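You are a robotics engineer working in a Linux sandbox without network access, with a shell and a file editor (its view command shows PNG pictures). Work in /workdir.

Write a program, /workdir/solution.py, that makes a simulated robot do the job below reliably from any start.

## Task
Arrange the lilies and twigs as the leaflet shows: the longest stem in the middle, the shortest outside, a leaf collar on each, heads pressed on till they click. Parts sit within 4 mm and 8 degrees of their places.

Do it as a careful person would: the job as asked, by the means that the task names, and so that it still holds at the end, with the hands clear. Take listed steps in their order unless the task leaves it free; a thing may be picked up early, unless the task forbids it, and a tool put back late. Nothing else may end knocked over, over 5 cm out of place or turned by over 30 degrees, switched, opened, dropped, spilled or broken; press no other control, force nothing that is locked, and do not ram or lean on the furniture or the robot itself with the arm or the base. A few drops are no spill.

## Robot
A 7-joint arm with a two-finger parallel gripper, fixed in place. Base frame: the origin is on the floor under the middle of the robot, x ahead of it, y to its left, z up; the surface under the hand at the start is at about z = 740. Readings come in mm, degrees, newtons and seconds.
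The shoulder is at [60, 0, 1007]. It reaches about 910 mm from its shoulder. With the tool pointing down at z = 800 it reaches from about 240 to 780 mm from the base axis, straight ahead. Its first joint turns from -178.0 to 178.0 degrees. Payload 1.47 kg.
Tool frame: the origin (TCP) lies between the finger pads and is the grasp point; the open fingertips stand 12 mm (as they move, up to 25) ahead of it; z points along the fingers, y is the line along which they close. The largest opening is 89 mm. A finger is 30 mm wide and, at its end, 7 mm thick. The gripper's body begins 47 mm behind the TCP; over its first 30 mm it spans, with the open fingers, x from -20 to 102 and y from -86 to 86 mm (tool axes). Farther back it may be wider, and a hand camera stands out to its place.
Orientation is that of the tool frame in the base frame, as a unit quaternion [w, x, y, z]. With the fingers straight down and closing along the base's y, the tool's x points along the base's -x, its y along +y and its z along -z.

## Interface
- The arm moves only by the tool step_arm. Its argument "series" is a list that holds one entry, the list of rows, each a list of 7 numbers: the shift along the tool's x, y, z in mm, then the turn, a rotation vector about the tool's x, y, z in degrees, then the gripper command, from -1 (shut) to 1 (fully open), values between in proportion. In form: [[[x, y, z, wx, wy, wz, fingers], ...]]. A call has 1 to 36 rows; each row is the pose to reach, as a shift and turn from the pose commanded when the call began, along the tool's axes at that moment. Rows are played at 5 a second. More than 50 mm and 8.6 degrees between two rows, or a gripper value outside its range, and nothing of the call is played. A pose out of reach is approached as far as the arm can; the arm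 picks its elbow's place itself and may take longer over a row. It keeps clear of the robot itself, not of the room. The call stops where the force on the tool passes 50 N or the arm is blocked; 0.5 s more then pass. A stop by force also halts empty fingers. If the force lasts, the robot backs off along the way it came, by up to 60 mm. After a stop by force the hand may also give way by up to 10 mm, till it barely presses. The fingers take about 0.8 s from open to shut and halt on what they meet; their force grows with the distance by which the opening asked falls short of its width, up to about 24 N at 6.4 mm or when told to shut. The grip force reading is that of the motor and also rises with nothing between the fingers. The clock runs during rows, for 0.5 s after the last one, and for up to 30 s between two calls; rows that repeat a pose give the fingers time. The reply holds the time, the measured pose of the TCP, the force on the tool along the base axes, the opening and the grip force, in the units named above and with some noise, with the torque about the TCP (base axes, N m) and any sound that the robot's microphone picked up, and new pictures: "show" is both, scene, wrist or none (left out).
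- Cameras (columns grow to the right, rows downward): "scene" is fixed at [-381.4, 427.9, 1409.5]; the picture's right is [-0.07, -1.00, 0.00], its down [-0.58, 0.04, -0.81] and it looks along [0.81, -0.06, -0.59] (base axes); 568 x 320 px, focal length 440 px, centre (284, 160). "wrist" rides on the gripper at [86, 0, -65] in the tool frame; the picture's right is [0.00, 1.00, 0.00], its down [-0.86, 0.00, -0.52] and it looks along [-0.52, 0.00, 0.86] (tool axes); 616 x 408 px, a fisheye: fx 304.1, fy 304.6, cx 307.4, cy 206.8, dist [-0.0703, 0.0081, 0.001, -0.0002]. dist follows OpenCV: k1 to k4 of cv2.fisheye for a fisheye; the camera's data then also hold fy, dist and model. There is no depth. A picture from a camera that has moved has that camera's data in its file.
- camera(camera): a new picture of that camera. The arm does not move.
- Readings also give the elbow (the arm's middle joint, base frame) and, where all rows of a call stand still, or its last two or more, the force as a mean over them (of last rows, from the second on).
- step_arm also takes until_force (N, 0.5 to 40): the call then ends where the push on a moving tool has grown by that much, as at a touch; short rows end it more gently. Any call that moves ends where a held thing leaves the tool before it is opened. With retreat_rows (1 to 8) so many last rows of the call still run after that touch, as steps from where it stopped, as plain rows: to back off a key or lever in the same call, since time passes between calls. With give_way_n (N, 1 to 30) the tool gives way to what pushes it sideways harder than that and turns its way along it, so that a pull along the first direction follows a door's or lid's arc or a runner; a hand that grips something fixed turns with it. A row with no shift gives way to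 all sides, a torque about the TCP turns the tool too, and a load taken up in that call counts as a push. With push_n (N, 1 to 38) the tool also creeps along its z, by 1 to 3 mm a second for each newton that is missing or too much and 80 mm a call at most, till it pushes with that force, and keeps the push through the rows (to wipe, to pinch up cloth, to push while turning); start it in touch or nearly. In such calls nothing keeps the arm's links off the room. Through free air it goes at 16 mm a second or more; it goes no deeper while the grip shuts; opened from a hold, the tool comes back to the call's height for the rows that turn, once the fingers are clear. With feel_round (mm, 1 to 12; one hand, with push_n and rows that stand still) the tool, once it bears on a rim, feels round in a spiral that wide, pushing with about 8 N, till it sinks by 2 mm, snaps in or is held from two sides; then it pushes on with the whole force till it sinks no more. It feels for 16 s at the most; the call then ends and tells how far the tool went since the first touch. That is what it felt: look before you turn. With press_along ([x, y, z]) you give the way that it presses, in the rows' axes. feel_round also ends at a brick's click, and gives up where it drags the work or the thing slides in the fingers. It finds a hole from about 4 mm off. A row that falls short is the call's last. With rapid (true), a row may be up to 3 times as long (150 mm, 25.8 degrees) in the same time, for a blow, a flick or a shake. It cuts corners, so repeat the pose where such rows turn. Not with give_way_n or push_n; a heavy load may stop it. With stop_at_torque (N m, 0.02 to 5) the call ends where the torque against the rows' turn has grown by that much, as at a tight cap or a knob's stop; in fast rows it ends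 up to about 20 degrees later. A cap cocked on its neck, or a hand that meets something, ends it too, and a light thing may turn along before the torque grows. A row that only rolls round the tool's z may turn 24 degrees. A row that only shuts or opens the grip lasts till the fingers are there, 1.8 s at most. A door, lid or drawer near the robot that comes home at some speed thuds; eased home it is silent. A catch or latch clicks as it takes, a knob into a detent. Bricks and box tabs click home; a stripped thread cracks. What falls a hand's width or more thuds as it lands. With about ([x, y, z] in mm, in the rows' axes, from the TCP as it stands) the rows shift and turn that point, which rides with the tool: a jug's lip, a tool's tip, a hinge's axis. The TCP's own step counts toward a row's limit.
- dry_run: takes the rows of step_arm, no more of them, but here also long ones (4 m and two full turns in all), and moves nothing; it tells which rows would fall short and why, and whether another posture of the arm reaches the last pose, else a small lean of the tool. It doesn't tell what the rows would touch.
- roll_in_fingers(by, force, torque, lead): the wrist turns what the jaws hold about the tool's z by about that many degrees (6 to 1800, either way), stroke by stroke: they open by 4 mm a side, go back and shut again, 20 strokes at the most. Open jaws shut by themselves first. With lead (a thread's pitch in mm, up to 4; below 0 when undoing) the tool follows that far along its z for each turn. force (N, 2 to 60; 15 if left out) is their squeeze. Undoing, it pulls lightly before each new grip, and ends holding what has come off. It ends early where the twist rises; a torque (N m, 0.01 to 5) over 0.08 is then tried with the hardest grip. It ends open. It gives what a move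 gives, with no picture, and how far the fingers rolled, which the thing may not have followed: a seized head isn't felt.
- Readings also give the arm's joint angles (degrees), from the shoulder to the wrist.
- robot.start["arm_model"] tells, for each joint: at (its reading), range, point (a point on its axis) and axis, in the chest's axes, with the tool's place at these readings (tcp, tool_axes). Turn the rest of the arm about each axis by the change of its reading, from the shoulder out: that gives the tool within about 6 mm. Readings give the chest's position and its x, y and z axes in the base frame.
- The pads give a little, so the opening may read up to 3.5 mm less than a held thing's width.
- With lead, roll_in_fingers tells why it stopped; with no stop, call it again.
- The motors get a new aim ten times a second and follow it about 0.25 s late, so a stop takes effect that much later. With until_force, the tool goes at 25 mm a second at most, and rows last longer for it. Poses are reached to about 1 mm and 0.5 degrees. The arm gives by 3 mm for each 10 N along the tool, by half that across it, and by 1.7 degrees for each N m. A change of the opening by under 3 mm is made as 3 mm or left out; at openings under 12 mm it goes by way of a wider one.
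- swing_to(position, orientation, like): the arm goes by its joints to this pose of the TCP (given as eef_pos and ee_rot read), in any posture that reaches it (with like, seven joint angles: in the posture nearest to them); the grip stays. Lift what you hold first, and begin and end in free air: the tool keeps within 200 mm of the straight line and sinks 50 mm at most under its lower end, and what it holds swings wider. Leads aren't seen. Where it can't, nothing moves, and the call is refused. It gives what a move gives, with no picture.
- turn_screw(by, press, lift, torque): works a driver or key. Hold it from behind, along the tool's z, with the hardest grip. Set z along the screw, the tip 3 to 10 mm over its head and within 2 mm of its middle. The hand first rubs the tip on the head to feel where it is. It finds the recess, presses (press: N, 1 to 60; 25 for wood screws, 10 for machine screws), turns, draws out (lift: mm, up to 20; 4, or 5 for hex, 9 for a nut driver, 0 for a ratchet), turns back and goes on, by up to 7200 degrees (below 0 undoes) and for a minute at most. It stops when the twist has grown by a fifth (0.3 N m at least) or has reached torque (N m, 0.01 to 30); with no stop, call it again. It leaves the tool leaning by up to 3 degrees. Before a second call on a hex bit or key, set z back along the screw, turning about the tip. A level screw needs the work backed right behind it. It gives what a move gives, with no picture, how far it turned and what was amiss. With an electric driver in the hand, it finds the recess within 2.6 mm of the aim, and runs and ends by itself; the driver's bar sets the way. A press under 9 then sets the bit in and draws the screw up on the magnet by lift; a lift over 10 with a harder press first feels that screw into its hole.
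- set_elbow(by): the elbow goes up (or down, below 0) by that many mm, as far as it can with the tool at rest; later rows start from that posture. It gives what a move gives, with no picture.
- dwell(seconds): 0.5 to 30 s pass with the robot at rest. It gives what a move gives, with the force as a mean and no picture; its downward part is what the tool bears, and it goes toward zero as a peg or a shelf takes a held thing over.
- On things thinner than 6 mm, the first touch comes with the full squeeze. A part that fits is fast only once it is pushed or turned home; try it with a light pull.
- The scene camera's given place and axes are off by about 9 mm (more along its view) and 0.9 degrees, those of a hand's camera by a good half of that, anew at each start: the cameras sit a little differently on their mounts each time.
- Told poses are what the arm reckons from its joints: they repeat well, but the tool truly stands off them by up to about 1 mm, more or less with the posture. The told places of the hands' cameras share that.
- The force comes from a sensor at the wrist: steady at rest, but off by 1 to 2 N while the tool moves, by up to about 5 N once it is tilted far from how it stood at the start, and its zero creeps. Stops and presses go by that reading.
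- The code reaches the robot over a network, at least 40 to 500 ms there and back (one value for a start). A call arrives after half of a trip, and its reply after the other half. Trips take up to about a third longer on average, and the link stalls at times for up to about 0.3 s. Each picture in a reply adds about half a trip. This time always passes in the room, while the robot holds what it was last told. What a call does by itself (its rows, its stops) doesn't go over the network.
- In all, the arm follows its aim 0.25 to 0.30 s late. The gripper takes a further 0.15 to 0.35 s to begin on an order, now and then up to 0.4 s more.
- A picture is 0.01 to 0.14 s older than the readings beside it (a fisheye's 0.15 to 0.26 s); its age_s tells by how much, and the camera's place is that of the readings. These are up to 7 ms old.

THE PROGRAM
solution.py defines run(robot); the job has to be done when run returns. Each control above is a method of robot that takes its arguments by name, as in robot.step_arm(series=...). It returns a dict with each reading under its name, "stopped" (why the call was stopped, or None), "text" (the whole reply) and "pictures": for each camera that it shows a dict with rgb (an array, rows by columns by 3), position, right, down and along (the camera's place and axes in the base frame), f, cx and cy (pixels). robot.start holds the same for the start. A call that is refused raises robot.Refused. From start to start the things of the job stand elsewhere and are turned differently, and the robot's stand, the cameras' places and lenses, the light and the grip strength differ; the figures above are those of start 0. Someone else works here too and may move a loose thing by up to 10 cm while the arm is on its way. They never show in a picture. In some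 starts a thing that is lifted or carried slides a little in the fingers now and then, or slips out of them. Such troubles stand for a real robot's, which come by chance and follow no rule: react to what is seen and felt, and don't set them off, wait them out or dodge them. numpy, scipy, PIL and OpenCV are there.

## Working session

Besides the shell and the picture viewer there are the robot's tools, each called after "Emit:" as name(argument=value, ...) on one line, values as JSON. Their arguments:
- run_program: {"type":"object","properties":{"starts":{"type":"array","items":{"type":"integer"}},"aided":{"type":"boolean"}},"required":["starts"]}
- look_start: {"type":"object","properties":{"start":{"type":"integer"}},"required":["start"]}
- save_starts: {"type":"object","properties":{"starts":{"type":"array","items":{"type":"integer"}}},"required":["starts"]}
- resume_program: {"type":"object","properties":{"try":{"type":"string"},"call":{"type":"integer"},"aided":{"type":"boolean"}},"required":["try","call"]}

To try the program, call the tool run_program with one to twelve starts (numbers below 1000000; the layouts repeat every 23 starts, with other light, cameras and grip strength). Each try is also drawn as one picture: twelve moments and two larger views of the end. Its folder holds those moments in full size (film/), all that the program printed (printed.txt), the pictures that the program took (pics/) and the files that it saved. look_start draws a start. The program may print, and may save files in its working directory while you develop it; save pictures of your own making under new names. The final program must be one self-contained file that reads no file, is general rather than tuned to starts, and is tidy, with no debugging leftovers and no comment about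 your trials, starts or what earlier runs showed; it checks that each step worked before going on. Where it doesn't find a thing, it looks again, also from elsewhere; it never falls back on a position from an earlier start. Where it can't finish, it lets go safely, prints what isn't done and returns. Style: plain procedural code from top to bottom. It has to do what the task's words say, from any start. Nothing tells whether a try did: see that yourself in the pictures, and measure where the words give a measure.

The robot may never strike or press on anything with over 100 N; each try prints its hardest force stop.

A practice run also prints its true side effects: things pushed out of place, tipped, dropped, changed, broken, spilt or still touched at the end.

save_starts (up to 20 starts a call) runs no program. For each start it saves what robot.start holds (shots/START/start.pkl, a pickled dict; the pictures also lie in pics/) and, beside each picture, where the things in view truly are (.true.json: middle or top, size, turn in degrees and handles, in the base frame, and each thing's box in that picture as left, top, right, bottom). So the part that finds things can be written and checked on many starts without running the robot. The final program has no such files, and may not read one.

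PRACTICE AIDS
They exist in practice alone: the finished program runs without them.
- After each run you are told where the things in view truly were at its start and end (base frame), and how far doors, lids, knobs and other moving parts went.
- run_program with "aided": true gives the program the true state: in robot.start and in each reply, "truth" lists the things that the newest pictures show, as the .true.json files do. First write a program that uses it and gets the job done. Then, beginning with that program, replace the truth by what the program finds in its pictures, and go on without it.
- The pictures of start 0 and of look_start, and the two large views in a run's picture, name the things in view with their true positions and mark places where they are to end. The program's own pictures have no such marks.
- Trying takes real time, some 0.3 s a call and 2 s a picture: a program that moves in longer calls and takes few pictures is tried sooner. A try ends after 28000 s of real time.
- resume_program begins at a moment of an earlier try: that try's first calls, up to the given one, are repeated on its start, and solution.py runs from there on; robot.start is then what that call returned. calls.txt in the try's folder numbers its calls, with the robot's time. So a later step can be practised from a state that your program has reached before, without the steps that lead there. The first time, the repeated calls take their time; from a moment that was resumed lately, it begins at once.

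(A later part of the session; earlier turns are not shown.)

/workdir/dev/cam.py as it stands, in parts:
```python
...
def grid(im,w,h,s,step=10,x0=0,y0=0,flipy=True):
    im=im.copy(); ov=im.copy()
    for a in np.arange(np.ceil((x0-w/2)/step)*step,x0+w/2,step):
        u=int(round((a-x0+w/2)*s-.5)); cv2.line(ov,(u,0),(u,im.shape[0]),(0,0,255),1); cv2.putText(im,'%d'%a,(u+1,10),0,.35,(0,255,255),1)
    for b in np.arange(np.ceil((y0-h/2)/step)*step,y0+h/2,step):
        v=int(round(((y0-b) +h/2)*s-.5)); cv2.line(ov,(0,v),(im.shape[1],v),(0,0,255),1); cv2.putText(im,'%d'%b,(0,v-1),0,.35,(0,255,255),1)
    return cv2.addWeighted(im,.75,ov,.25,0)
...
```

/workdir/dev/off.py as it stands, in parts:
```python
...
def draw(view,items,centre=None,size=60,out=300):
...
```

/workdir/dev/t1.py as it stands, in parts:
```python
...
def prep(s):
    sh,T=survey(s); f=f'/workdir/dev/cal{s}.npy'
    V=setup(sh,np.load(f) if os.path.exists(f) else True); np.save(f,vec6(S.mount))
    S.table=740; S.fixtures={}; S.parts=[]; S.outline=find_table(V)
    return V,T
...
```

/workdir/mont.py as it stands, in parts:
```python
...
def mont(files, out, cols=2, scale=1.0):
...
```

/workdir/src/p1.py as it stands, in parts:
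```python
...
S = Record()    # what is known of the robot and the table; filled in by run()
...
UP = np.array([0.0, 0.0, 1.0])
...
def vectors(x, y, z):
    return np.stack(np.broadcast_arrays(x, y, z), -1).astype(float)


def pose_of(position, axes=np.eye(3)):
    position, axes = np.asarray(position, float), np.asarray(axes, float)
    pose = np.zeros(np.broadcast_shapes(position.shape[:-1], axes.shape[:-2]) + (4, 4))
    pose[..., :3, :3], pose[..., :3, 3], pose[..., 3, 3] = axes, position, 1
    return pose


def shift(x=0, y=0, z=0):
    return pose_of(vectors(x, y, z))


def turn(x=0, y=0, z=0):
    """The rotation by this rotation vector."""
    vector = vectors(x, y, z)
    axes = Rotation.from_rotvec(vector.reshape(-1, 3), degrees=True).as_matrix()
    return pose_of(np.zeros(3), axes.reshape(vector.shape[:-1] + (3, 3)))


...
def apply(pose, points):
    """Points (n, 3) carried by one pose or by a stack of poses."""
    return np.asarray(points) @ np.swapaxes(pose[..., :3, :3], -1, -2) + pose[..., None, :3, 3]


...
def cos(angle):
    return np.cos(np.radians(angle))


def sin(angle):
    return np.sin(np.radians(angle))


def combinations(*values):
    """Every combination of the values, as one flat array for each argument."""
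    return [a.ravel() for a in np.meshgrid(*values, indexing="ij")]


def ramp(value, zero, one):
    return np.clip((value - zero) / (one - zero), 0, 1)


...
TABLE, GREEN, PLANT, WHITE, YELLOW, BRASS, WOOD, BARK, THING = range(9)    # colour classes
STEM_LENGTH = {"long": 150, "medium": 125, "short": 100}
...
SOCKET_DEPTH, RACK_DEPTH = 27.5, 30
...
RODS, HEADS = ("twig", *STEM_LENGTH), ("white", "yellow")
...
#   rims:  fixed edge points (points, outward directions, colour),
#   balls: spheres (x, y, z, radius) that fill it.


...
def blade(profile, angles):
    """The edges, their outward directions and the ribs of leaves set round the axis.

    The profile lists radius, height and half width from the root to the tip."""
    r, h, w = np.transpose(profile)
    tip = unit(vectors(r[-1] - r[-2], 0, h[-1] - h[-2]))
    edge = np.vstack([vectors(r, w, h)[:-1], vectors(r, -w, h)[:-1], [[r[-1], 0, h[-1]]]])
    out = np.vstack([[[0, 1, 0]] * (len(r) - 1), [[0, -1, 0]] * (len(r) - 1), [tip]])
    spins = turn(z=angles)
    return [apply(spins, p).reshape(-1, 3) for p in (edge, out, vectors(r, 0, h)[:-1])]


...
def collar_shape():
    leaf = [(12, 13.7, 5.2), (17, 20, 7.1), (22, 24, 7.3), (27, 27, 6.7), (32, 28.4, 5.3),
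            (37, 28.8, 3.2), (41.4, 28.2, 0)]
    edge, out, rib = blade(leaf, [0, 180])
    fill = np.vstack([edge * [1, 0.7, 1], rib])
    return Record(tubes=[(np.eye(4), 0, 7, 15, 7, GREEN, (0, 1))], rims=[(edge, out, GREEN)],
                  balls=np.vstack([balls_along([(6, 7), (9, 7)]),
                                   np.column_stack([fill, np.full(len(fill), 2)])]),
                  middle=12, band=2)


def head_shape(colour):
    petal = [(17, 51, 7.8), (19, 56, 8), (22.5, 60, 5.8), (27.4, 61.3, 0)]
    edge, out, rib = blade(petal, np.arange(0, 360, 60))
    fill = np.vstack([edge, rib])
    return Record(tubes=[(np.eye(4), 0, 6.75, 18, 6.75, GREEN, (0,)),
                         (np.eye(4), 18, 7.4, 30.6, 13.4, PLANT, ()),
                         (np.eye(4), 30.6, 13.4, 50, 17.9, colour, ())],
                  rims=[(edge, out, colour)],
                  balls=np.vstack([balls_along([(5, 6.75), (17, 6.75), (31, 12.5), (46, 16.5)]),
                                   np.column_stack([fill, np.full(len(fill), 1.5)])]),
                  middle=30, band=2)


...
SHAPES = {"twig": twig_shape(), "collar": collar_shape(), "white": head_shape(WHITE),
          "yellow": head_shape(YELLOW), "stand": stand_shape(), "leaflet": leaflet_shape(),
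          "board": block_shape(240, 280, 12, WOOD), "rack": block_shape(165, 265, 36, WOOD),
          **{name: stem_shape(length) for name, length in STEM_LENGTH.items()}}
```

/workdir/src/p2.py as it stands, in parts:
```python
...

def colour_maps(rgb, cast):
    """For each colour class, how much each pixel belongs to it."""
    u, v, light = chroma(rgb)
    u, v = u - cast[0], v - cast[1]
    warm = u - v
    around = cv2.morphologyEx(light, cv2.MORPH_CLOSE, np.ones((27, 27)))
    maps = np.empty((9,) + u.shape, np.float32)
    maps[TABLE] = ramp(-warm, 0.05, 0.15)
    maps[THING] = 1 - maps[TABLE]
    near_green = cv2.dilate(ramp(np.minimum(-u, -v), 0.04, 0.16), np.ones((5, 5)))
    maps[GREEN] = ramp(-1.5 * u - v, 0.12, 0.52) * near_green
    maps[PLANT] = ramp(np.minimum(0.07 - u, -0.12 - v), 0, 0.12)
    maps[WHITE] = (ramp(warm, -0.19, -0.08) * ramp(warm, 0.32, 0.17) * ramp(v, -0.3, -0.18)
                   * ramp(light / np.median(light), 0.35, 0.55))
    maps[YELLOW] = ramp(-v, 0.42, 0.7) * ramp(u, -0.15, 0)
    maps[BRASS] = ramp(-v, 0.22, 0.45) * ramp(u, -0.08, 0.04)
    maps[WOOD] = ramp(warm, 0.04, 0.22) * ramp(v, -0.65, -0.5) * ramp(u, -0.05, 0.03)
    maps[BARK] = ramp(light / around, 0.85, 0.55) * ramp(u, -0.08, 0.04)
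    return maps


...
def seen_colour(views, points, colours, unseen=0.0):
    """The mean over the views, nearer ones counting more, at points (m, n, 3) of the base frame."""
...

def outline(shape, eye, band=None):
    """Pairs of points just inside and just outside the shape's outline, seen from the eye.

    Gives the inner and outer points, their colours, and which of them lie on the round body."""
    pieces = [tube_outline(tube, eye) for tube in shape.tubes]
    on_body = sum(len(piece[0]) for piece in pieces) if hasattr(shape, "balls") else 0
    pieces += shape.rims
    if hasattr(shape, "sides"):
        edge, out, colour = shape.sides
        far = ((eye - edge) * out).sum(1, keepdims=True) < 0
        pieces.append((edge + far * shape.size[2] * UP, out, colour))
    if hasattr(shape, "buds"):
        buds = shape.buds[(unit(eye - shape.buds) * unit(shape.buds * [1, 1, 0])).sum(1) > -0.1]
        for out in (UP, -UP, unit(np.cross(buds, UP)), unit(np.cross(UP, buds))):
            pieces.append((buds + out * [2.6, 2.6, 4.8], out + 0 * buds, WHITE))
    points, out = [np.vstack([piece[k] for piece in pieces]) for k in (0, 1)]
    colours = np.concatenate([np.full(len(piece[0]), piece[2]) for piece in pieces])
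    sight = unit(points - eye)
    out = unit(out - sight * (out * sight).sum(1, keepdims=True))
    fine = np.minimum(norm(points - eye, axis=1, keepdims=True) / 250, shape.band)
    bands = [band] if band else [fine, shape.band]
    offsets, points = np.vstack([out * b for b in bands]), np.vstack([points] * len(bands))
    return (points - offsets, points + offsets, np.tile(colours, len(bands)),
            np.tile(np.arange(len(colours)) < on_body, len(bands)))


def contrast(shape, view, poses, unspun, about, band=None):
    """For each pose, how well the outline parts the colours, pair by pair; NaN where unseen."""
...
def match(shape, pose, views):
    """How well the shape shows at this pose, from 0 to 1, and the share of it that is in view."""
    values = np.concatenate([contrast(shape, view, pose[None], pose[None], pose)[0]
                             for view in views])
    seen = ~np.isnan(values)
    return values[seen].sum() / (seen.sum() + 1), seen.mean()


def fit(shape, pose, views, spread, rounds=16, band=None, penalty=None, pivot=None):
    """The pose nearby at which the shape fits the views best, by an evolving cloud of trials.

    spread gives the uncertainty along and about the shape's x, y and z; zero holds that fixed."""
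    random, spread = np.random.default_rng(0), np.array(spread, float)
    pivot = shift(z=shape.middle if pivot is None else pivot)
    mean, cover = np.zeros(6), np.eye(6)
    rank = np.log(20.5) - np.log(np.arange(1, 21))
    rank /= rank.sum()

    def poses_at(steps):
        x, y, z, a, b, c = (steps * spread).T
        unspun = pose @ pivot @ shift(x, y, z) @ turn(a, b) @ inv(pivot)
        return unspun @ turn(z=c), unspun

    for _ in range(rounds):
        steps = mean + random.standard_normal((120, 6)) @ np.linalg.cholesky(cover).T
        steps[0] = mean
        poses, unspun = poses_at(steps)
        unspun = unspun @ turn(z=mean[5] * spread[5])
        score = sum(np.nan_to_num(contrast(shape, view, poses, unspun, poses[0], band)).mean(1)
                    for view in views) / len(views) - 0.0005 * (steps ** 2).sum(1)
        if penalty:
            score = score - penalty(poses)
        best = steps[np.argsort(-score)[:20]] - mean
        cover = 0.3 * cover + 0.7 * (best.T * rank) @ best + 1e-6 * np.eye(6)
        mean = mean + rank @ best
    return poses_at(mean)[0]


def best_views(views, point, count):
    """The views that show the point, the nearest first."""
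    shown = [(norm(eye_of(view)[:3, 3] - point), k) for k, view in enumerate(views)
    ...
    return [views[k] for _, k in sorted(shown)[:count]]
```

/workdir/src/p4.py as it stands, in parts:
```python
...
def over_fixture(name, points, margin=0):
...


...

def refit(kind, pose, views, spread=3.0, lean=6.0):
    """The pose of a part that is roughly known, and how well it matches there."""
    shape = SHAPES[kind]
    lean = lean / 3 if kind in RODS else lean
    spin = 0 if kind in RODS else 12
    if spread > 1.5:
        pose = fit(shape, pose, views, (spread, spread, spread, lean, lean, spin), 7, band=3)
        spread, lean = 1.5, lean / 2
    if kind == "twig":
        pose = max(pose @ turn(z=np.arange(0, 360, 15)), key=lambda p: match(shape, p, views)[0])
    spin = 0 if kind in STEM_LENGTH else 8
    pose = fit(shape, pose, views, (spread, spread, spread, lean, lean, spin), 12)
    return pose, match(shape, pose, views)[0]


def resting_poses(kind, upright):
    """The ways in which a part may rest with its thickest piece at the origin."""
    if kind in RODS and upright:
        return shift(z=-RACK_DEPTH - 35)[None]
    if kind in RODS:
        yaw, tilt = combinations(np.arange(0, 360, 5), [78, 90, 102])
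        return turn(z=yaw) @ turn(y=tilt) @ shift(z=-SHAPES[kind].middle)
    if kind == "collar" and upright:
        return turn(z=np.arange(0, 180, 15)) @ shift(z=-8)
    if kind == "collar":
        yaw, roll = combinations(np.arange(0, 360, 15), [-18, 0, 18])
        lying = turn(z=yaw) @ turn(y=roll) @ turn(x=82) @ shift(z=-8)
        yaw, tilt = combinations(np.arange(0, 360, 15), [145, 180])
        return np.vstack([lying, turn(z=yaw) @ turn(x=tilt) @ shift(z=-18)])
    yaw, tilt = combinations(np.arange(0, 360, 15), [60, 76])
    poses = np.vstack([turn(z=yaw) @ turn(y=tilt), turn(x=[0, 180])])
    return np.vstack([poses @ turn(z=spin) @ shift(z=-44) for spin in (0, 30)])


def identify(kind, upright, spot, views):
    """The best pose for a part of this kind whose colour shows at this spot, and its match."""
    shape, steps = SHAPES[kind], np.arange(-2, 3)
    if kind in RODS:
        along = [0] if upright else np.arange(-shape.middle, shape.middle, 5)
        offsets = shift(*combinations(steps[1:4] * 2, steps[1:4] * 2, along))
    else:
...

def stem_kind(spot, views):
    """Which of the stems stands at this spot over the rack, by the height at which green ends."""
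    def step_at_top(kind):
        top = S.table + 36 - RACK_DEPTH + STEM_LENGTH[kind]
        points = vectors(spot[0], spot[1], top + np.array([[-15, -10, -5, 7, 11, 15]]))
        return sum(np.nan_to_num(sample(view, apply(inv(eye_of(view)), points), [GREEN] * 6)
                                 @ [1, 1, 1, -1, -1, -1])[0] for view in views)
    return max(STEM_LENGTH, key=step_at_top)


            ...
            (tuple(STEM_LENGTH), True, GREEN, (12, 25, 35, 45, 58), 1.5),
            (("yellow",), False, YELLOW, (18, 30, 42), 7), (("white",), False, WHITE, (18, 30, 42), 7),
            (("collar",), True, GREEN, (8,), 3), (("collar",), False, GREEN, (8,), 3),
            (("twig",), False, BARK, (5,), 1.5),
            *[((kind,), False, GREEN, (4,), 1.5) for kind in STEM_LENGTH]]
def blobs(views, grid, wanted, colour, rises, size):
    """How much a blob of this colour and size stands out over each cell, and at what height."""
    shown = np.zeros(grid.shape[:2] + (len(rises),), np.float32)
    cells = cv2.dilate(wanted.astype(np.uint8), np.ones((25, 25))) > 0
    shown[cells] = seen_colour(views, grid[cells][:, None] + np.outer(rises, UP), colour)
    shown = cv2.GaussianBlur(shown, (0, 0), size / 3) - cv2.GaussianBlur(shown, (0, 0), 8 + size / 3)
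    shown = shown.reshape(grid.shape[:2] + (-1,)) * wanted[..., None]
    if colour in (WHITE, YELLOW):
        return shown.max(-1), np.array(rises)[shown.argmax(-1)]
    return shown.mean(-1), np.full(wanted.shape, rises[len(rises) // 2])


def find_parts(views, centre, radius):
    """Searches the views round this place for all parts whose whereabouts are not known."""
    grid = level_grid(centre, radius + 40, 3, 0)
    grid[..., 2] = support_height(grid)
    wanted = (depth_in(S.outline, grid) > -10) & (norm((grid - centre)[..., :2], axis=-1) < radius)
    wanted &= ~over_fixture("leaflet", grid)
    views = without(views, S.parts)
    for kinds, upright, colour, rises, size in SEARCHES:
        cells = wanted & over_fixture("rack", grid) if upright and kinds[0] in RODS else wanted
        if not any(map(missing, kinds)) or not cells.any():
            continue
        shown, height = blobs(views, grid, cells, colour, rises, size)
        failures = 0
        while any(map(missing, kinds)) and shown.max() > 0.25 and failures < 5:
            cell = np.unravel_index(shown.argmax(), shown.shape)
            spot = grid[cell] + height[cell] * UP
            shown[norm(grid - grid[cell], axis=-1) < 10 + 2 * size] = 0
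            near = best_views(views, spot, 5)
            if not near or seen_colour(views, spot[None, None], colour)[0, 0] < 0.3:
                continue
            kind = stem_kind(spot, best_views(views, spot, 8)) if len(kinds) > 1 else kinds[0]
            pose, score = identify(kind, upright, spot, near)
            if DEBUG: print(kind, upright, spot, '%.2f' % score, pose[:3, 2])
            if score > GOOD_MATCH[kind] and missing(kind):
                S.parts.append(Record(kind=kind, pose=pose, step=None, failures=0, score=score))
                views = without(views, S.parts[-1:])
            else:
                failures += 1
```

View /workdir/v/a.png

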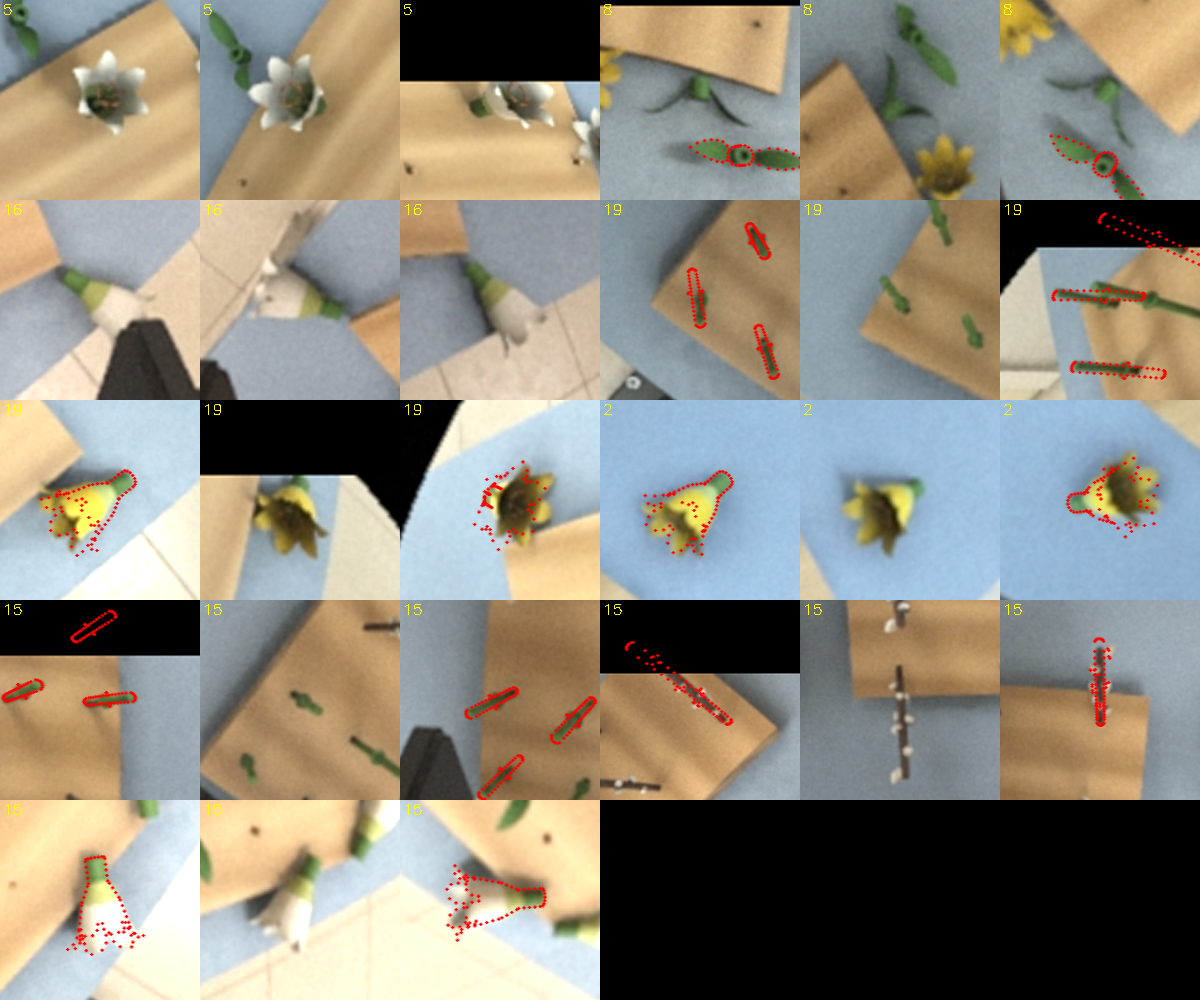

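```bash
cd /workdir; python3 - <<'E'
p=open('src/p1.py').read()
p=p.replace('''#   balls: spheres (x, y, z, radius) that fill it.
''','''#   balls: spheres (x, y, z, radius) that fill it,
#   patches: convex pieces (corners, colour), for telling what hides what.
''')
p=p.replace('''    return [apply(spins, p).reshape(-1, 3) for p in (edge, out, vectors(r, 0, h)[:-1])]
''','''    strips = np.stack([vectors(r, side * w, h)[k:len(r) - 1 + k] for k in (0, 1) for side in (1, -1)], 1)
    return *[apply(spins, p).reshape(-1, 3) for p in (edge, out, vectors(r, 0, h)[:-1])], [
        apply(spin, strip) for spin in spins for strip in strips]


def patches_of(tubes, strips, colour):
    angle = np.arange(0, 360, 30)
    return [(np.vstack([vectors(r * cos(angle), r * sin(angle), h) for h, r in ((h0, r0), (h1, r1))]),
             shade) for _, h0, r0, h1, r1, shade, _ in tubes] + [(strip, colour) for strip in strips]
''')
p=p.replace('"""The edges, their outward directions and the ribs of leaves set round the axis.','"""The edges, their outward directions, the ribs and the strips of leaves round the axis.')
p=p.replace('''    edge, out, rib = blade(leaf, [0, 180])
    fill = np.vstack([edge * [1, 0.7, 1], rib])
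    return Record(tubes=[(np.eye(4), 0, 7, 15, 7, GREEN, (0, 1))], rims=[(edge, out, GREEN)],
''','''    edge, out, rib, strips = blade(leaf, [0, 180])
    tubes, fill = [(np.eye(4), 0, 7, 15, 7, GREEN, (0, 1))], np.vstack([edge * [1, 0.7, 1], rib])
    return Record(tubes=tubes, rims=[(edge, out, GREEN)], patches=patches_of(tubes, strips, GREEN),
''')
p=p.replace('''    edge, out, rib = blade(petal, np.arange(0, 360, 60))
    fill = np.vstack([edge, rib])
    return Record(tubes=[(np.eye(4), 0, 6.75, 18, 6.75, GREEN, (0,)),
                         (np.eye(4), 18, 7.4, 30.6, 13.4, PLANT, ()),
                         (np.eye(4), 30.6, 13.4, 50, 17.9, colour, ())],
                  rims=[(edge, out, colour)],
''','''    edge, out, rib, strips = blade(petal, np.arange(0, 360, 60))
    tubes = [(np.eye(4), 0, 6.75, 18, 6.75, GREEN, (0,)), (np.eye(4), 18, 7.4, 30.6, 13.4, PLANT, ()),
             (np.eye(4), 30.6, 13.4, 50, 17.9, colour, ())]
    fill = np.vstack([edge, rib])
    return Record(tubes=tubes, rims=[(edge, out, colour)], patches=patches_of(tubes, strips, colour),
''')
open('src/p1.py','w').write(p)

p=open('src/p2.py').read()
p=p.replace('''def outline(shape, eye, band=None):''','''def own_colours(shape, eye, points):
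    """The colour that the shape itself shows at these points, seen from the eye; TABLE beside it."""
    sight = shape.middle * UP - eye
    across = np.linalg.svd(sight[None])[2][1:].T

    def pixels(p):
        flat = (p - eye) @ across * (sight @ sight / ((p - eye) @ sight))[:, None]
        return np.clip(np.round(3 * flat + 160), 0, 319).astype(np.int32)

    canvas = np.full((320, 320), TABLE, np.uint8)
    corners = np.split(pixels(np.vstack([patch for patch, _ in shape.patches])),
                       np.cumsum([len(patch) for patch, _ in shape.patches]))
    for k in np.argsort(-norm([patch[[0, -1]].sum(0) / 2 - eye for patch, _ in shape.patches], axis=1)):
        cv2.fillConvexPoly(canvas, cv2.convexHull(corners[k]), shape.patches[k][1])
    return canvas.T[tuple(pixels(points).T)]


def outline(shape, eye, band=None):''')
p=p.replace('''    return (points - offsets, points + offsets, np.tile(colours, len(bands)),
            np.tile(np.arange(len(colours)) < on_body, len(bands)))
''','''    pairs = (points - offsets, points + offsets, np.tile(colours, len(bands)),
             np.tile(np.arange(len(colours)) < on_body, len(bands)))
    if not hasattr(shape, "patches"):
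        return pairs
    inside, outside = own_colours(shape, eye, np.vstack(pairs[:2])).reshape(2, -1)
    return [values[(inside == pairs[2]) & (outside == TABLE)] for values in pairs]
''')
open('src/p2.py','w').write(p)
p=open('src/p1.py').read()
p=p.replace('''    return [(np.vstack([vectors(r * cos(angle), r * sin(angle), h) for h, r in ((h0, r0), (h1, r1))]),
             shade) for _, h0, r0, h1, r1, shade, _ in tubes] + [(strip, colour) for strip in strips]
''','''    ring = vectors(cos(angle), sin(angle), 0)
    return [(np.vstack([r0 * ring + h0 * UP, r1 * ring + h1 * UP]), shade)
            for _, h0, r0, h1, r1, shade, _ in tubes] + [(strip, colour) for strip in strips]
''')
open('src/p1.py','w').write(p)
p=open('src/p2.py').read()
p=p.replace("patch[[0, -1]].sum(0) / 2 - eye","patch.mean(0) - eye")
p=p.replace('''        score = sum(np.nan_to_num(contrast(shape, view, poses, unspun, poses[0], band)).mean(1)
                    for view in views) / len(views) - 0.0005 * (steps ** 2).sum(1)
''','''        values = np.hstack([contrast(shape, view, poses, unspun, poses[0], band) for view in views])
        score = np.nansum(values, 1) / (values.shape[1] + 1) - 0.0005 * (steps ** 2).sum(1)
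''')
open('src/p2.py','w').write(p)

p=open('src/p4.py').read()
i=p.index('def refit'); j=p.index('def stem_kind')
p=p[:i]+'''def refit(kind, pose, views, spread=3.0, lean=6.0):
    """The pose of a part that is roughly known, and how well it matches there."""
    shape, slide, spin = SHAPES[kind], 1, 12
    if kind in RODS:
        lean, spin = lean / 3, 0
        if pose[2, 2] > 0.95 and over_fixture("rack", pose[None, :3, 3])[0]:
            pose, slide = shift(z=S.table + 36 - RACK_DEPTH - pose[2, 3]) @ pose, 0.1
    if spread > 1.5:
        pose = fit(shape, pose, views, (spread, spread, spread * slide, lean, lean, spin), 7, band=3)
        spread, lean = 1.5, lean / 2
    if kind == "twig":
        pose = max(pose @ turn(z=np.arange(0, 360, 15)), key=lambda p: match(shape, p, views)[0])
    spin = 0 if kind in STEM_LENGTH else 8
    pose = fit(shape, pose, views, (spread, spread, spread * slide, lean, lean, spin), 12)
    return pose, match(shape, pose, views)[0]


def resting_axes(kind, upright):
    """The ways in which a part may be turned where it rests."""
    if kind in RODS and upright:
        return np.eye(4)[None]
    if kind in RODS:
        yaw, tilt = combinations(np.arange(0, 360, 5), [78, 90, 102])
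        return turn(z=yaw) @ turn(y=tilt)
    if kind == "collar" and upright:
        return turn(z=np.arange(0, 180, 15))
    if kind == "collar":
        yaw, roll, tilt = combinations(np.arange(0, 360, 20), [-18, 0, 18], [85, 160])
        return turn(z=yaw) @ turn(y=roll) @ turn(x=tilt)
    yaw, tilt = combinations(np.arange(0, 360, 15), [60, 76])
    axes = np.vstack([turn(z=yaw) @ turn(y=tilt), turn(x=[0, 180])])
    return np.vstack([axes, axes @ turn(z=30)])


def identify(kind, upright, colour, spot, views):
    """The best pose for a part of this kind that shows this colour at this spot, and its match."""
    shape, steps = SHAPES[kind], np.arange(-2, 3)
    if kind in RODS:
        along = [RACK_DEPTH + 35] if upright else np.arange(0, 2 * shape.middle, 5)
        offsets = shift(*combinations([-2, 0, 2], [-2, 0, 2], along))
    elif colour == GREEN:
        offsets = shift(*combinations(2.5 * steps, 2.5 * steps, 8 + 2.5 * steps))
    else:
        offsets = shift(*combinations(4 * steps, 4 * steps, 44 + 4 * steps))
    trials = []
    for rest in pose_of(spot) @ resting_axes(kind, upright):
        poses = rest @ inv(offsets)
        about = poses[len(poses) // 2]
        score = sum(np.nansum(contrast(shape, view, poses, poses, about, 2.5) - 0.25, 1)
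                    for view in views[:4])
        trials.append((score.max(), poses[score.argmax()]))
    trials.sort(key=lambda trial: -trial[0])
    return max((refit(kind, pose, views) for _, pose in trials[:2]), key=lambda result: result[1])


'''+p[j:]
p=p.replace("identify(kind, upright, spot, near)","identify(kind, upright, colour, spot, near)")
p=p.replace('''            (("yellow",), False, YELLOW, (18, 30, 42), 7), (("white",), False, WHITE, (18, 30, 42), 7),
            (("collar",), True, GREEN, (8,), 3), (("collar",), False, GREEN, (8,), 3),
''','''            (("yellow",), False, YELLOW, (18, 30, 42), 7), (("white",), False, WHITE, (18, 30, 46), 7),
            (("collar",), True, GREEN, (8,), 3), (("white",), False, GREEN, (8,), 3),
            (("collar",), False, GREEN, (8,), 3),
''')
p=p.replace('''    wanted &= ~over_fixture("leaflet", grid)''','''    wanted &= ~over_fixture("leaflet", grid) & (norm(grid[..., :2], axis=-1) < 980)''')
open('src/p4.py','w').write(p)
E
(D=1 python3 dev/t1.py 5 8 16 > v/o1.txt 2>&1 & D=1 python3 dev/t1.py 19 2 15 > v/o2.txt 2>&1; wait); cat v/o1.txt v/o2.txt | sed 's/fix.*stand//'| grep -v -e ^twig -e ^short -e ^medium -e ^long
```

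```text
yellow False [ 393. -444.  770.] 0.64 [ 0.78 -0.57  0.26]
yellow False [ 363. -633.  758.] 0.46 [ 0.6  -0.8  -0.04]
white False [ 576. -333.  770.] 0.68 [-0.96 -0.05  0.29]
white False [ 570. -507.  798.] 0.26 [-0.36  0.74  0.57]
white False [ 537. -615.  758.] 0.45 [0.07 0.77 0.63]
white False [ 705. -135.  758.] 0.24 [-0.36  0.06  0.93]
white False [ 702. -165.  758.] 0.20 [0.14 0.76 0.64]
white False [ 708. -105.  758.] 0.21 [-0.01  0.04  1.  ]
white False [ 210. -216.  770.] 0.18 [-0.2  -0.87  0.45]
collar True [ 645. -495.  748.] 0.69 [-0.  0.  1.]
collar True [ 570. -228.  748.] 0.79 [-0.01  0.01  1.  ]
collar True [ 297. -465.  748.] 0.71 [-0.01  0.01  1.  ]
collar True [ 444. -648.  748.] 0.68 [0.04 0.02 1.  ]
collar True [ 600. -147.  748.] 0.81 [0.01 0.   1.  ]
white False [ 510. -657.  748.] 0.61 [-0.    0.89  0.46]
5  [ 0.8  -0.12] -0.6 miss {} err s 1.2 c 1.2 m 0.8 l 1.1 t 0.9 w 137.1 y 5.1 min t 0.61 l 0.61 m 0.60 s 0.57 c 0.68 w 0.45 y 0.46 t 4 22
yellow False [ 666. -138.  770.] 0.49 [0.71 0.58 0.4 ]
yellow False [606. 138. 758.] 0.61 [-0.79 -0.58  0.21]
white False [822.  30. 782.] 0.57 [-0.66 -0.68  0.32]
white False [714. 273. 770.] 0.62 [0.44 0.81 0.37]
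white False [912. -54. 758.] 0.49 [-0.86 -0.42  0.28]
collar True [558.  75. 748.] 0.36 [ 0.31 -0.13  0.94]
collar True [426.  39. 748.] 0.72 [-0. -0.  1.]
collar True [690. -27. 760.] 0.65 [-0.01  0.02  1.  ]
collar True [501.  78. 748.] 0.75 [0.01 0.02 1.  ]
collar True [723. -99. 760.] 0.67 [-0.01 -0.01  1.  ]
collar False [555.  75. 748.] 0.44 [-0.81  0.58  0.11]
8  [ 1.95 -0.03] 0.7 miss {'collar': 1} err s 1.9 c 47.6 m 1.4 l 0.8 t 3.8 w 2.1 min t 0.46 l 0.48 m 0.47 s 0.46 c 0.65 w 0.49 y 0.49 t 4 17
yellow False [711. -48. 770.] 0.49 [ 0.89 -0.42  0.16]
yellow False [615.  42. 782.] 0.60 [-0.47  0.85  0.26]
white False [714. 291. 758.] 0.58 [-0.91 -0.31  0.28]
white False [669. 114. 770.] 0.62 [-0.76  0.58  0.28]
white False [513. 300. 800.] 0.25 [ 0.08 -0.24 -0.97]
white False [663. 417. 770.] 0.25 [ 0.77 -0.56  0.3 ]
white False [510. 585. 758.] 0.25 [-0.3  -0.01  0.95]
white False [ 579. -129.  758.] 0.49 [-0.41 -0.91  0.11]
collar True [591. 153. 760.] 0.81 [-0.    0.02  1.  ]
collar True [615. 402. 748.] 0.78 [-0.02  0.    1.  ]
collar True [480. 111. 748.] 0.75 [0.01 0.01 1.  ]
collar True [357. 282. 748.] 0.77 [0.01 0.01 1.  ]
collar True [309. 198. 748.] 0.77 [0.01 0.01 1.  ]
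16  [ 0.73 -1.03] -0.1 miss {} err s 0.9 c 2.7 m 1.2 l 0.9 t 1.1 w 3.6 min t 0.51 l 0.63 m 0.57 s 0.56 c 0.75 w 0.49 y 0.49 t 4 20
yellow False [ 531. -375.  782.] 0.63 [-0.04 -0.96  0.28]
yellow False [ 366. -411.  770.] 0.34 [0.32 0.89 0.34]
white False [384. -90. 758.] 0.69 [-0.54 -0.79  0.3 ]
white False [ 696. -345.  770.] 0.66 [ 0.86 -0.51  0.08]
white False [ 546. -441.  758.] 0.39 [0.04 0.41 0.91]
collar True [ 342. -243.  748.] 0.75 [0.01 0.01 1.  ]
collar True [675. -30. 748.] 0.77 [0.01 0.01 1.  ]
collar True [429. -15. 748.] 0.75 [ 0.02 -0.    1.  ]
collar True [ 663. -465.  748.] 0.65 [0.02 0.01 1.  ]
collar True [ 519. -483.  748.] 0.62 [-0.57 -0.5   0.65]
19  [-0.45  0.4 ] 0.2 miss {} err s 3.7 c 22.2 m 1.4 l 0.8 t 1.2 w 1.2 min t 0.55 l 0.56 m 0.55 s 0.54 c 0.62 w 0.39 y 0.34 t 4 17
yellow False [759. 264. 758.] 0.54 [ 0.95 -0.01  0.32]
yellow False [ 747. -156.  758.] 0.34 [-0.67  0.72  0.2 ]
white False [657.  93. 770.] 0.66 [ 0.24 -0.93  0.29]
white False [891. -33. 770.] 0.62 [ 0.57 -0.77  0.28]
white False [543.  57. 782.] 0.62 [ 0.83 -0.4   0.39]
collar True [858. 150. 748.] 0.60 [-0.03  0.02  1.  ]
collar True [ 621. -117.  748.] 0.37 [0.3  0.18 0.94]
collar True [435.  66. 748.] 0.74 [-0.    0.01  1.  ]
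collar True [444. 186. 748.] 0.75 [0.   0.01 1.  ]
collar True [612. -72. 760.] 0.68 [-0.01  0.04  1.  ]
collar True [ 597. -129.  748.] 0.24 [0.08 0.48 0.87]
collar False [ 621. -117.  748.] 0.59 [-0.94  0.34  0.07]
2  [ 0.29 -1.35] -0.3 miss {} err c 1.7 t 1.5 w 2.2 y 5.4 s 1.1 m 1.0 l 1.4 min t 0.54 l 0.47 m 0.48 s 0.44 c 0.59 w 0.62 y 0.34 t 5 17
yellow False [ 627. -453.  758.] 0.53 [-0.9  -0.4   0.18]
yellow False [ 495. -543.  770.] 0.44 [0.15 0.92 0.35]
white False [ 294. -579.  770.] 0.47 [ 0.7  -0.7   0.09]
white False [ 576. -207.  758.] 0.66 [-0.78  0.55  0.3 ]
white False [ 693. -105.  758.] 0.24 [-0.04 -0.17  0.99]
white False [ 252. -465.  770.] 0.43 [-0.71  0.71 -0.06]
collar True [ 513. -480.  760.] 0.68 [-0.    0.02  1.  ]
collar True [ 465. -342.  760.] 0.72 [-0.01 -0.01  1.  ]
collar True [ 345. -387.  760.] 0.68 [0.01 0.02 1.  ]
collar True [ 480. -657.  748.] 0.67 [-0.02 -0.01  1.  ]
collar True [ 351. -612.  748.] 0.44 [ 0.14 -0.24  0.96]
collar True [ 354. -588.  748.] 0.61 [ 0.01 -0.04  1.  ]
15  [ 1.2  -0.33] -0.2 miss {} err s 1.1 c 2.1 m 4.3 l 2.4 t 1.3 w 6.6 y 4.4 min t 0.52 l 0.57 m 0.41 s 0.46 c 0.61 w 0.43 y 0.44 t 3 15
```

```bash
cd /workdir; cat > dev/t4.py <<'E'
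exec(open('/workdir/dev/t1.py').read().split("if __name__")[0])
ims=[]
for s,c,col in ((5,[556,-497,783],WHITE),(5,[517,-629,760],WHITE),(5,[363,-633,758],YELLOW),(2,[751,-160,755],YELLOW),(19,[366,-411,760],YELLOW),(19,[540,-450,758],WHITE),(8,[549,81,747],GREEN)):
    V,T=prep(s); c=np.array(c,float)
    for v in best_views(V,c,4):
        ims.append(draw(v,[],c,55,160))
        v2=Record(**vars(v)); v2.lens=dict(v.lens); m=np.nan_to_num(v.maps); v2.lens['rgb']=(np.stack([m[col],m[GREEN],m[PLANT]],-1)*200).astype(np.uint8); ims.append(draw(v2,[],c,55,160))
mont(ims,'v/a.png',8,1)
E
python3 dev/t4.py
```

```text
(no output)
```

View /workdir/v/a.png

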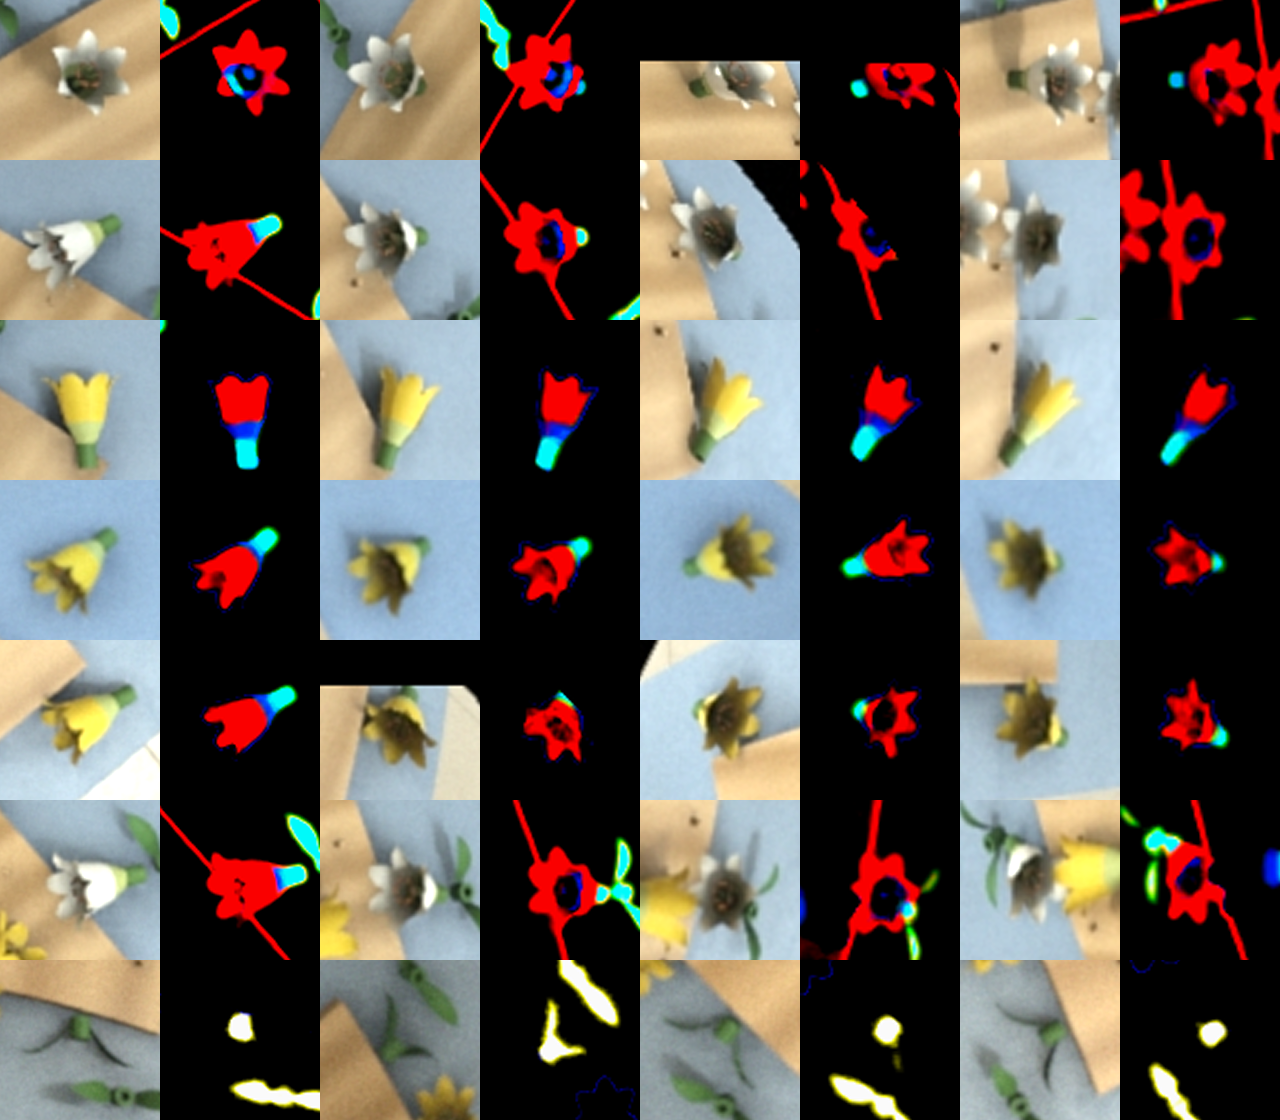

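```bash
cd /workdir; python3 - <<'E'
p=open('src/p2.py').read()
p=p.replace('''def colour_maps(rgb, cast):''','''def matte(rgb, core):
    """A map of pure pixels, widened by the share that the mixed pixels round them have of it."""
    weight = cv2.GaussianBlur(core ** 2, (0, 0), 1.3)[..., None] + 1e-4
    pure = cv2.GaussianBlur(rgb * core[..., None] ** 2, (0, 0), 1.3) / weight
    near = cv2.dilate(core, cv2.getStructuringElement(cv2.MORPH_ELLIPSE, (5, 5)))
    off = norm(rgb - pure, axis=-1) * (near > 0.05)
    return np.maximum(core, ramp(near, 0.2, 0.7) * ramp(off / (cv2.dilate(off, np.ones((5, 5))) + 1), 0.8, 0.1))


def colour_maps(rgb, cast):''')
i=p.index("    near_green ="); j=p.index("    maps[WHITE] =")
p=p[:i]+'''    maps[GREEN] = matte(rgb, ramp(np.minimum(-u, -v), 0.08, 0.2))
    maps[PLANT] = matte(rgb, ramp(np.minimum(0.07 - u, -0.16 - v), 0, 0.12))
'''+p[j:]
p=p.replace("maps[YELLOW] = ramp(-v, 0.42, 0.7) * ramp(u, -0.15, 0)","maps[YELLOW] = matte(rgb, ramp(-v, 0.45, 0.65) * ramp(u, -0.15, 0))")
p=p.replace("    u, v = u - cast[0], v - cast[1]\n    warm","    u, v, rgb = u - cast[0], v - cast[1], rgb.astype(np.float32)\n    warm")
open('src/p2.py','w').write(p)
p=open('src/p4.py').read()
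p=p.replace('''    shown = cv2.GaussianBlur(shown, (0, 0), size / 3) -''','''    if colour in (WHITE, YELLOW):
        shown = cv2.morphologyEx(shown, cv2.MORPH_CLOSE, np.ones((7, 7)))
    shown = cv2.GaussianBlur(shown, (0, 0), size / 3) -''')
p=p.replace("(18, 30, 42), 7)","(18, 30, 46), 10)").replace("(18, 30, 46), 7)","(18, 30, 46), 10)")
p=p.replace("seen_colour(views, spot[None, None], colour)[0, 0] < 0.3:","seen_colour(views, spot + size * np.eye(3)[None], colour).max() < 0.3:")
open('src/p4.py','w').write(p)
E
python3 dev/t4.py; (D=1 python3 dev/t1.py 5 8 16 > v/o1.txt 2>&1 & D=1 python3 dev/t1.py 19 2 15 > v/o2.txt 2>&1; wait); cat v/o1.txt v/o2.txt | sed 's/fix.*stand//'| grep -v -e ^twig -e ^short -e ^medium -e ^long -e "collar True.* 0.[678]. "
```

```text
yellow False [ 393. -447.  770.] 0.65 [ 0.77 -0.56  0.3 ]
yellow False [ 363. -636.  758.] 0.56 [ 0.63 -0.76  0.12]
white False [ 573. -336.  758.] 0.66 [-0.95 -0.05  0.29]
white False [ 525. -609.  758.] 0.61 [0.24 0.86 0.45]
white False [ 564. -507.  798.] 0.52 [-0.01  0.03  1.  ]
5  [ 0.8  -0.12] -0.6 miss {} err s 1.2 c 1.7 m 0.7 l 1.3 t 0.9 w 1.9 y 3.7 min t 0.61 l 0.56 m 0.55 s 0.54 c 0.72 w 0.52 y 0.56 t 3 11
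yellow False [606. 138. 758.] 0.64 [-0.78 -0.57  0.26]
yellow False [ 669. -138.  770.] 0.56 [0.68 0.57 0.47]
white False [921. -57. 758.] 0.49 [-0.85 -0.44  0.29]
white False [825.  24. 770.] 0.52 [-0.66 -0.67  0.34]
white False [717. 276. 758.] 0.62 [0.41 0.81 0.41]
collar True [558.  75. 748.] 0.41 [ 0.48 -0.6   0.64]
collar True [690. -27. 760.] 0.59 [0.02 0.01 1.  ]
collar False [558.  75. 748.] 0.37 [-0.82  0.55  0.15]
8  [ 1.95 -0.03] 0.7 miss {'collar': 1} err s 2.4 c 47.3 m 1.9 l 1.5 t 3.8 w 2.5 min t 0.46 l 0.40 m 0.45 s 0.38 c 0.59 w 0.49 y 0.56 t 3 11
yellow False [615.  48. 770.] 0.64 [-0.48  0.83  0.28]
yellow False [711. -48. 770.] 0.56 [ 0.91 -0.4   0.08]
white False [723. 288. 758.] 0.58 [-0.9  -0.32  0.29]
white False [669. 108. 770.] 0.60 [-0.76  0.58  0.3 ]
white False [246. 744. 822.] 0.29 [-0.31 -0.93  0.22]
white False [246. 750. 770.] 0.24 [-0.14 -0.81  0.57]
white False [978. -57. 758.] 0.22 [-0.7  -0.52  0.49]
white False [324. 684. 786.] 0.17 [ 0.68 -0.71  0.14]
white False [ 576. -129.  758.] 0.48 [-0.45 -0.86  0.23]
16  [ 0.73 -1.03] -0.1 miss {} err s 0.8 c 1.3 m 1.1 l 0.8 t 1.1 w 2.6 min t 0.51 l 0.54 m 0.52 s 0.51 c 0.75 w 0.48 y 0.56 t 3 13
yellow False [ 531. -384.  770.] 0.63 [-0.04 -0.97  0.25]
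yellow False [ 366. -405.  758.] 0.54 [0.28 0.92 0.27]
white False [384. -90. 758.] 0.67 [-0.53 -0.79  0.31]
white False [ 696. -345.  770.] 0.64 [ 0.86 -0.51  0.08]
white False [ 537. -441.  758.] 0.57 [0.33 0.83 0.45]
19  [-0.45  0.4 ] 0.2 miss {} err s 3.5 c 1.8 m 1.2 l 0.9 t 1.2 w 1.7 min t 0.55 l 0.49 m 0.52 s 0.49 c 0.63 w 0.57 y 0.54 t 4 13
yellow False [759. 264. 758.] 0.60 [ 0.95 -0.02  0.3 ]
yellow False [ 741. -147.  758.] 0.45 [-0.62  0.74  0.26]
white False [657.  93. 770.] 0.63 [ 0.24 -0.92  0.3 ]
white False [891. -33. 770.] 0.59 [ 0.56 -0.78  0.29]
white False [546.  57. 770.] 0.60 [ 0.82 -0.41  0.4 ]
collar True [858. 150. 748.] 0.59 [-0.    0.01  1.  ]
collar True [ 621. -117.  748.] 0.36 [0.29 0.2  0.94]
collar True [ 597. -129.  748.] 0.24 [0.06 0.48 0.88]
collar False [ 621. -117.  748.] 0.58 [-0.94  0.32  0.14]
2  [ 0.29 -1.35] -0.3 miss {} err c 2.0 t 1.5 w 2.3 y 3.5 s 1.2 m 1.0 l 1.1 min t 0.54 l 0.40 m 0.45 s 0.36 c 0.58 w 0.59 y 0.45 t 3 12
yellow False [ 624. -456.  758.] 0.60 [-0.89 -0.39  0.25]
yellow False [ 486. -549.  770.] 0.53 [0.14 0.91 0.38]
white False [ 579. -216.  758.] 0.66 [-0.78  0.54  0.3 ]
white False [ 297. -576.  770.] 0.46 [ 0.7  -0.7   0.11]
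white False [825. 528. 758.] 0.21 [-0.87 -0.06  0.49]
white False [210. 393. 786.] 0.22 [ 0.06 -0.08  1.  ]
white False [ 678. -309.  770.] 0.21 [-0.3   0.94  0.16]
white False [210. 339. 770.] 0.30 [-0.34 -0.94 -0.01]
collar True [ 273. -495.  760.] 0.29 [ 0.2  -0.35  0.91]
collar True [ 351. -612.  748.] 0.45 [ 0.13 -0.28  0.95]
15  [ 1.2  -0.33] -0.2 miss {} err s 58.0 c 26.0 m 2.3 l 679.5 t 1.3 w 95.1 y 4.5 min t 0.52 l 0.35 m 0.41 s 0.36 c 0.45 w 0.30 y 0.53 t 3 14
```

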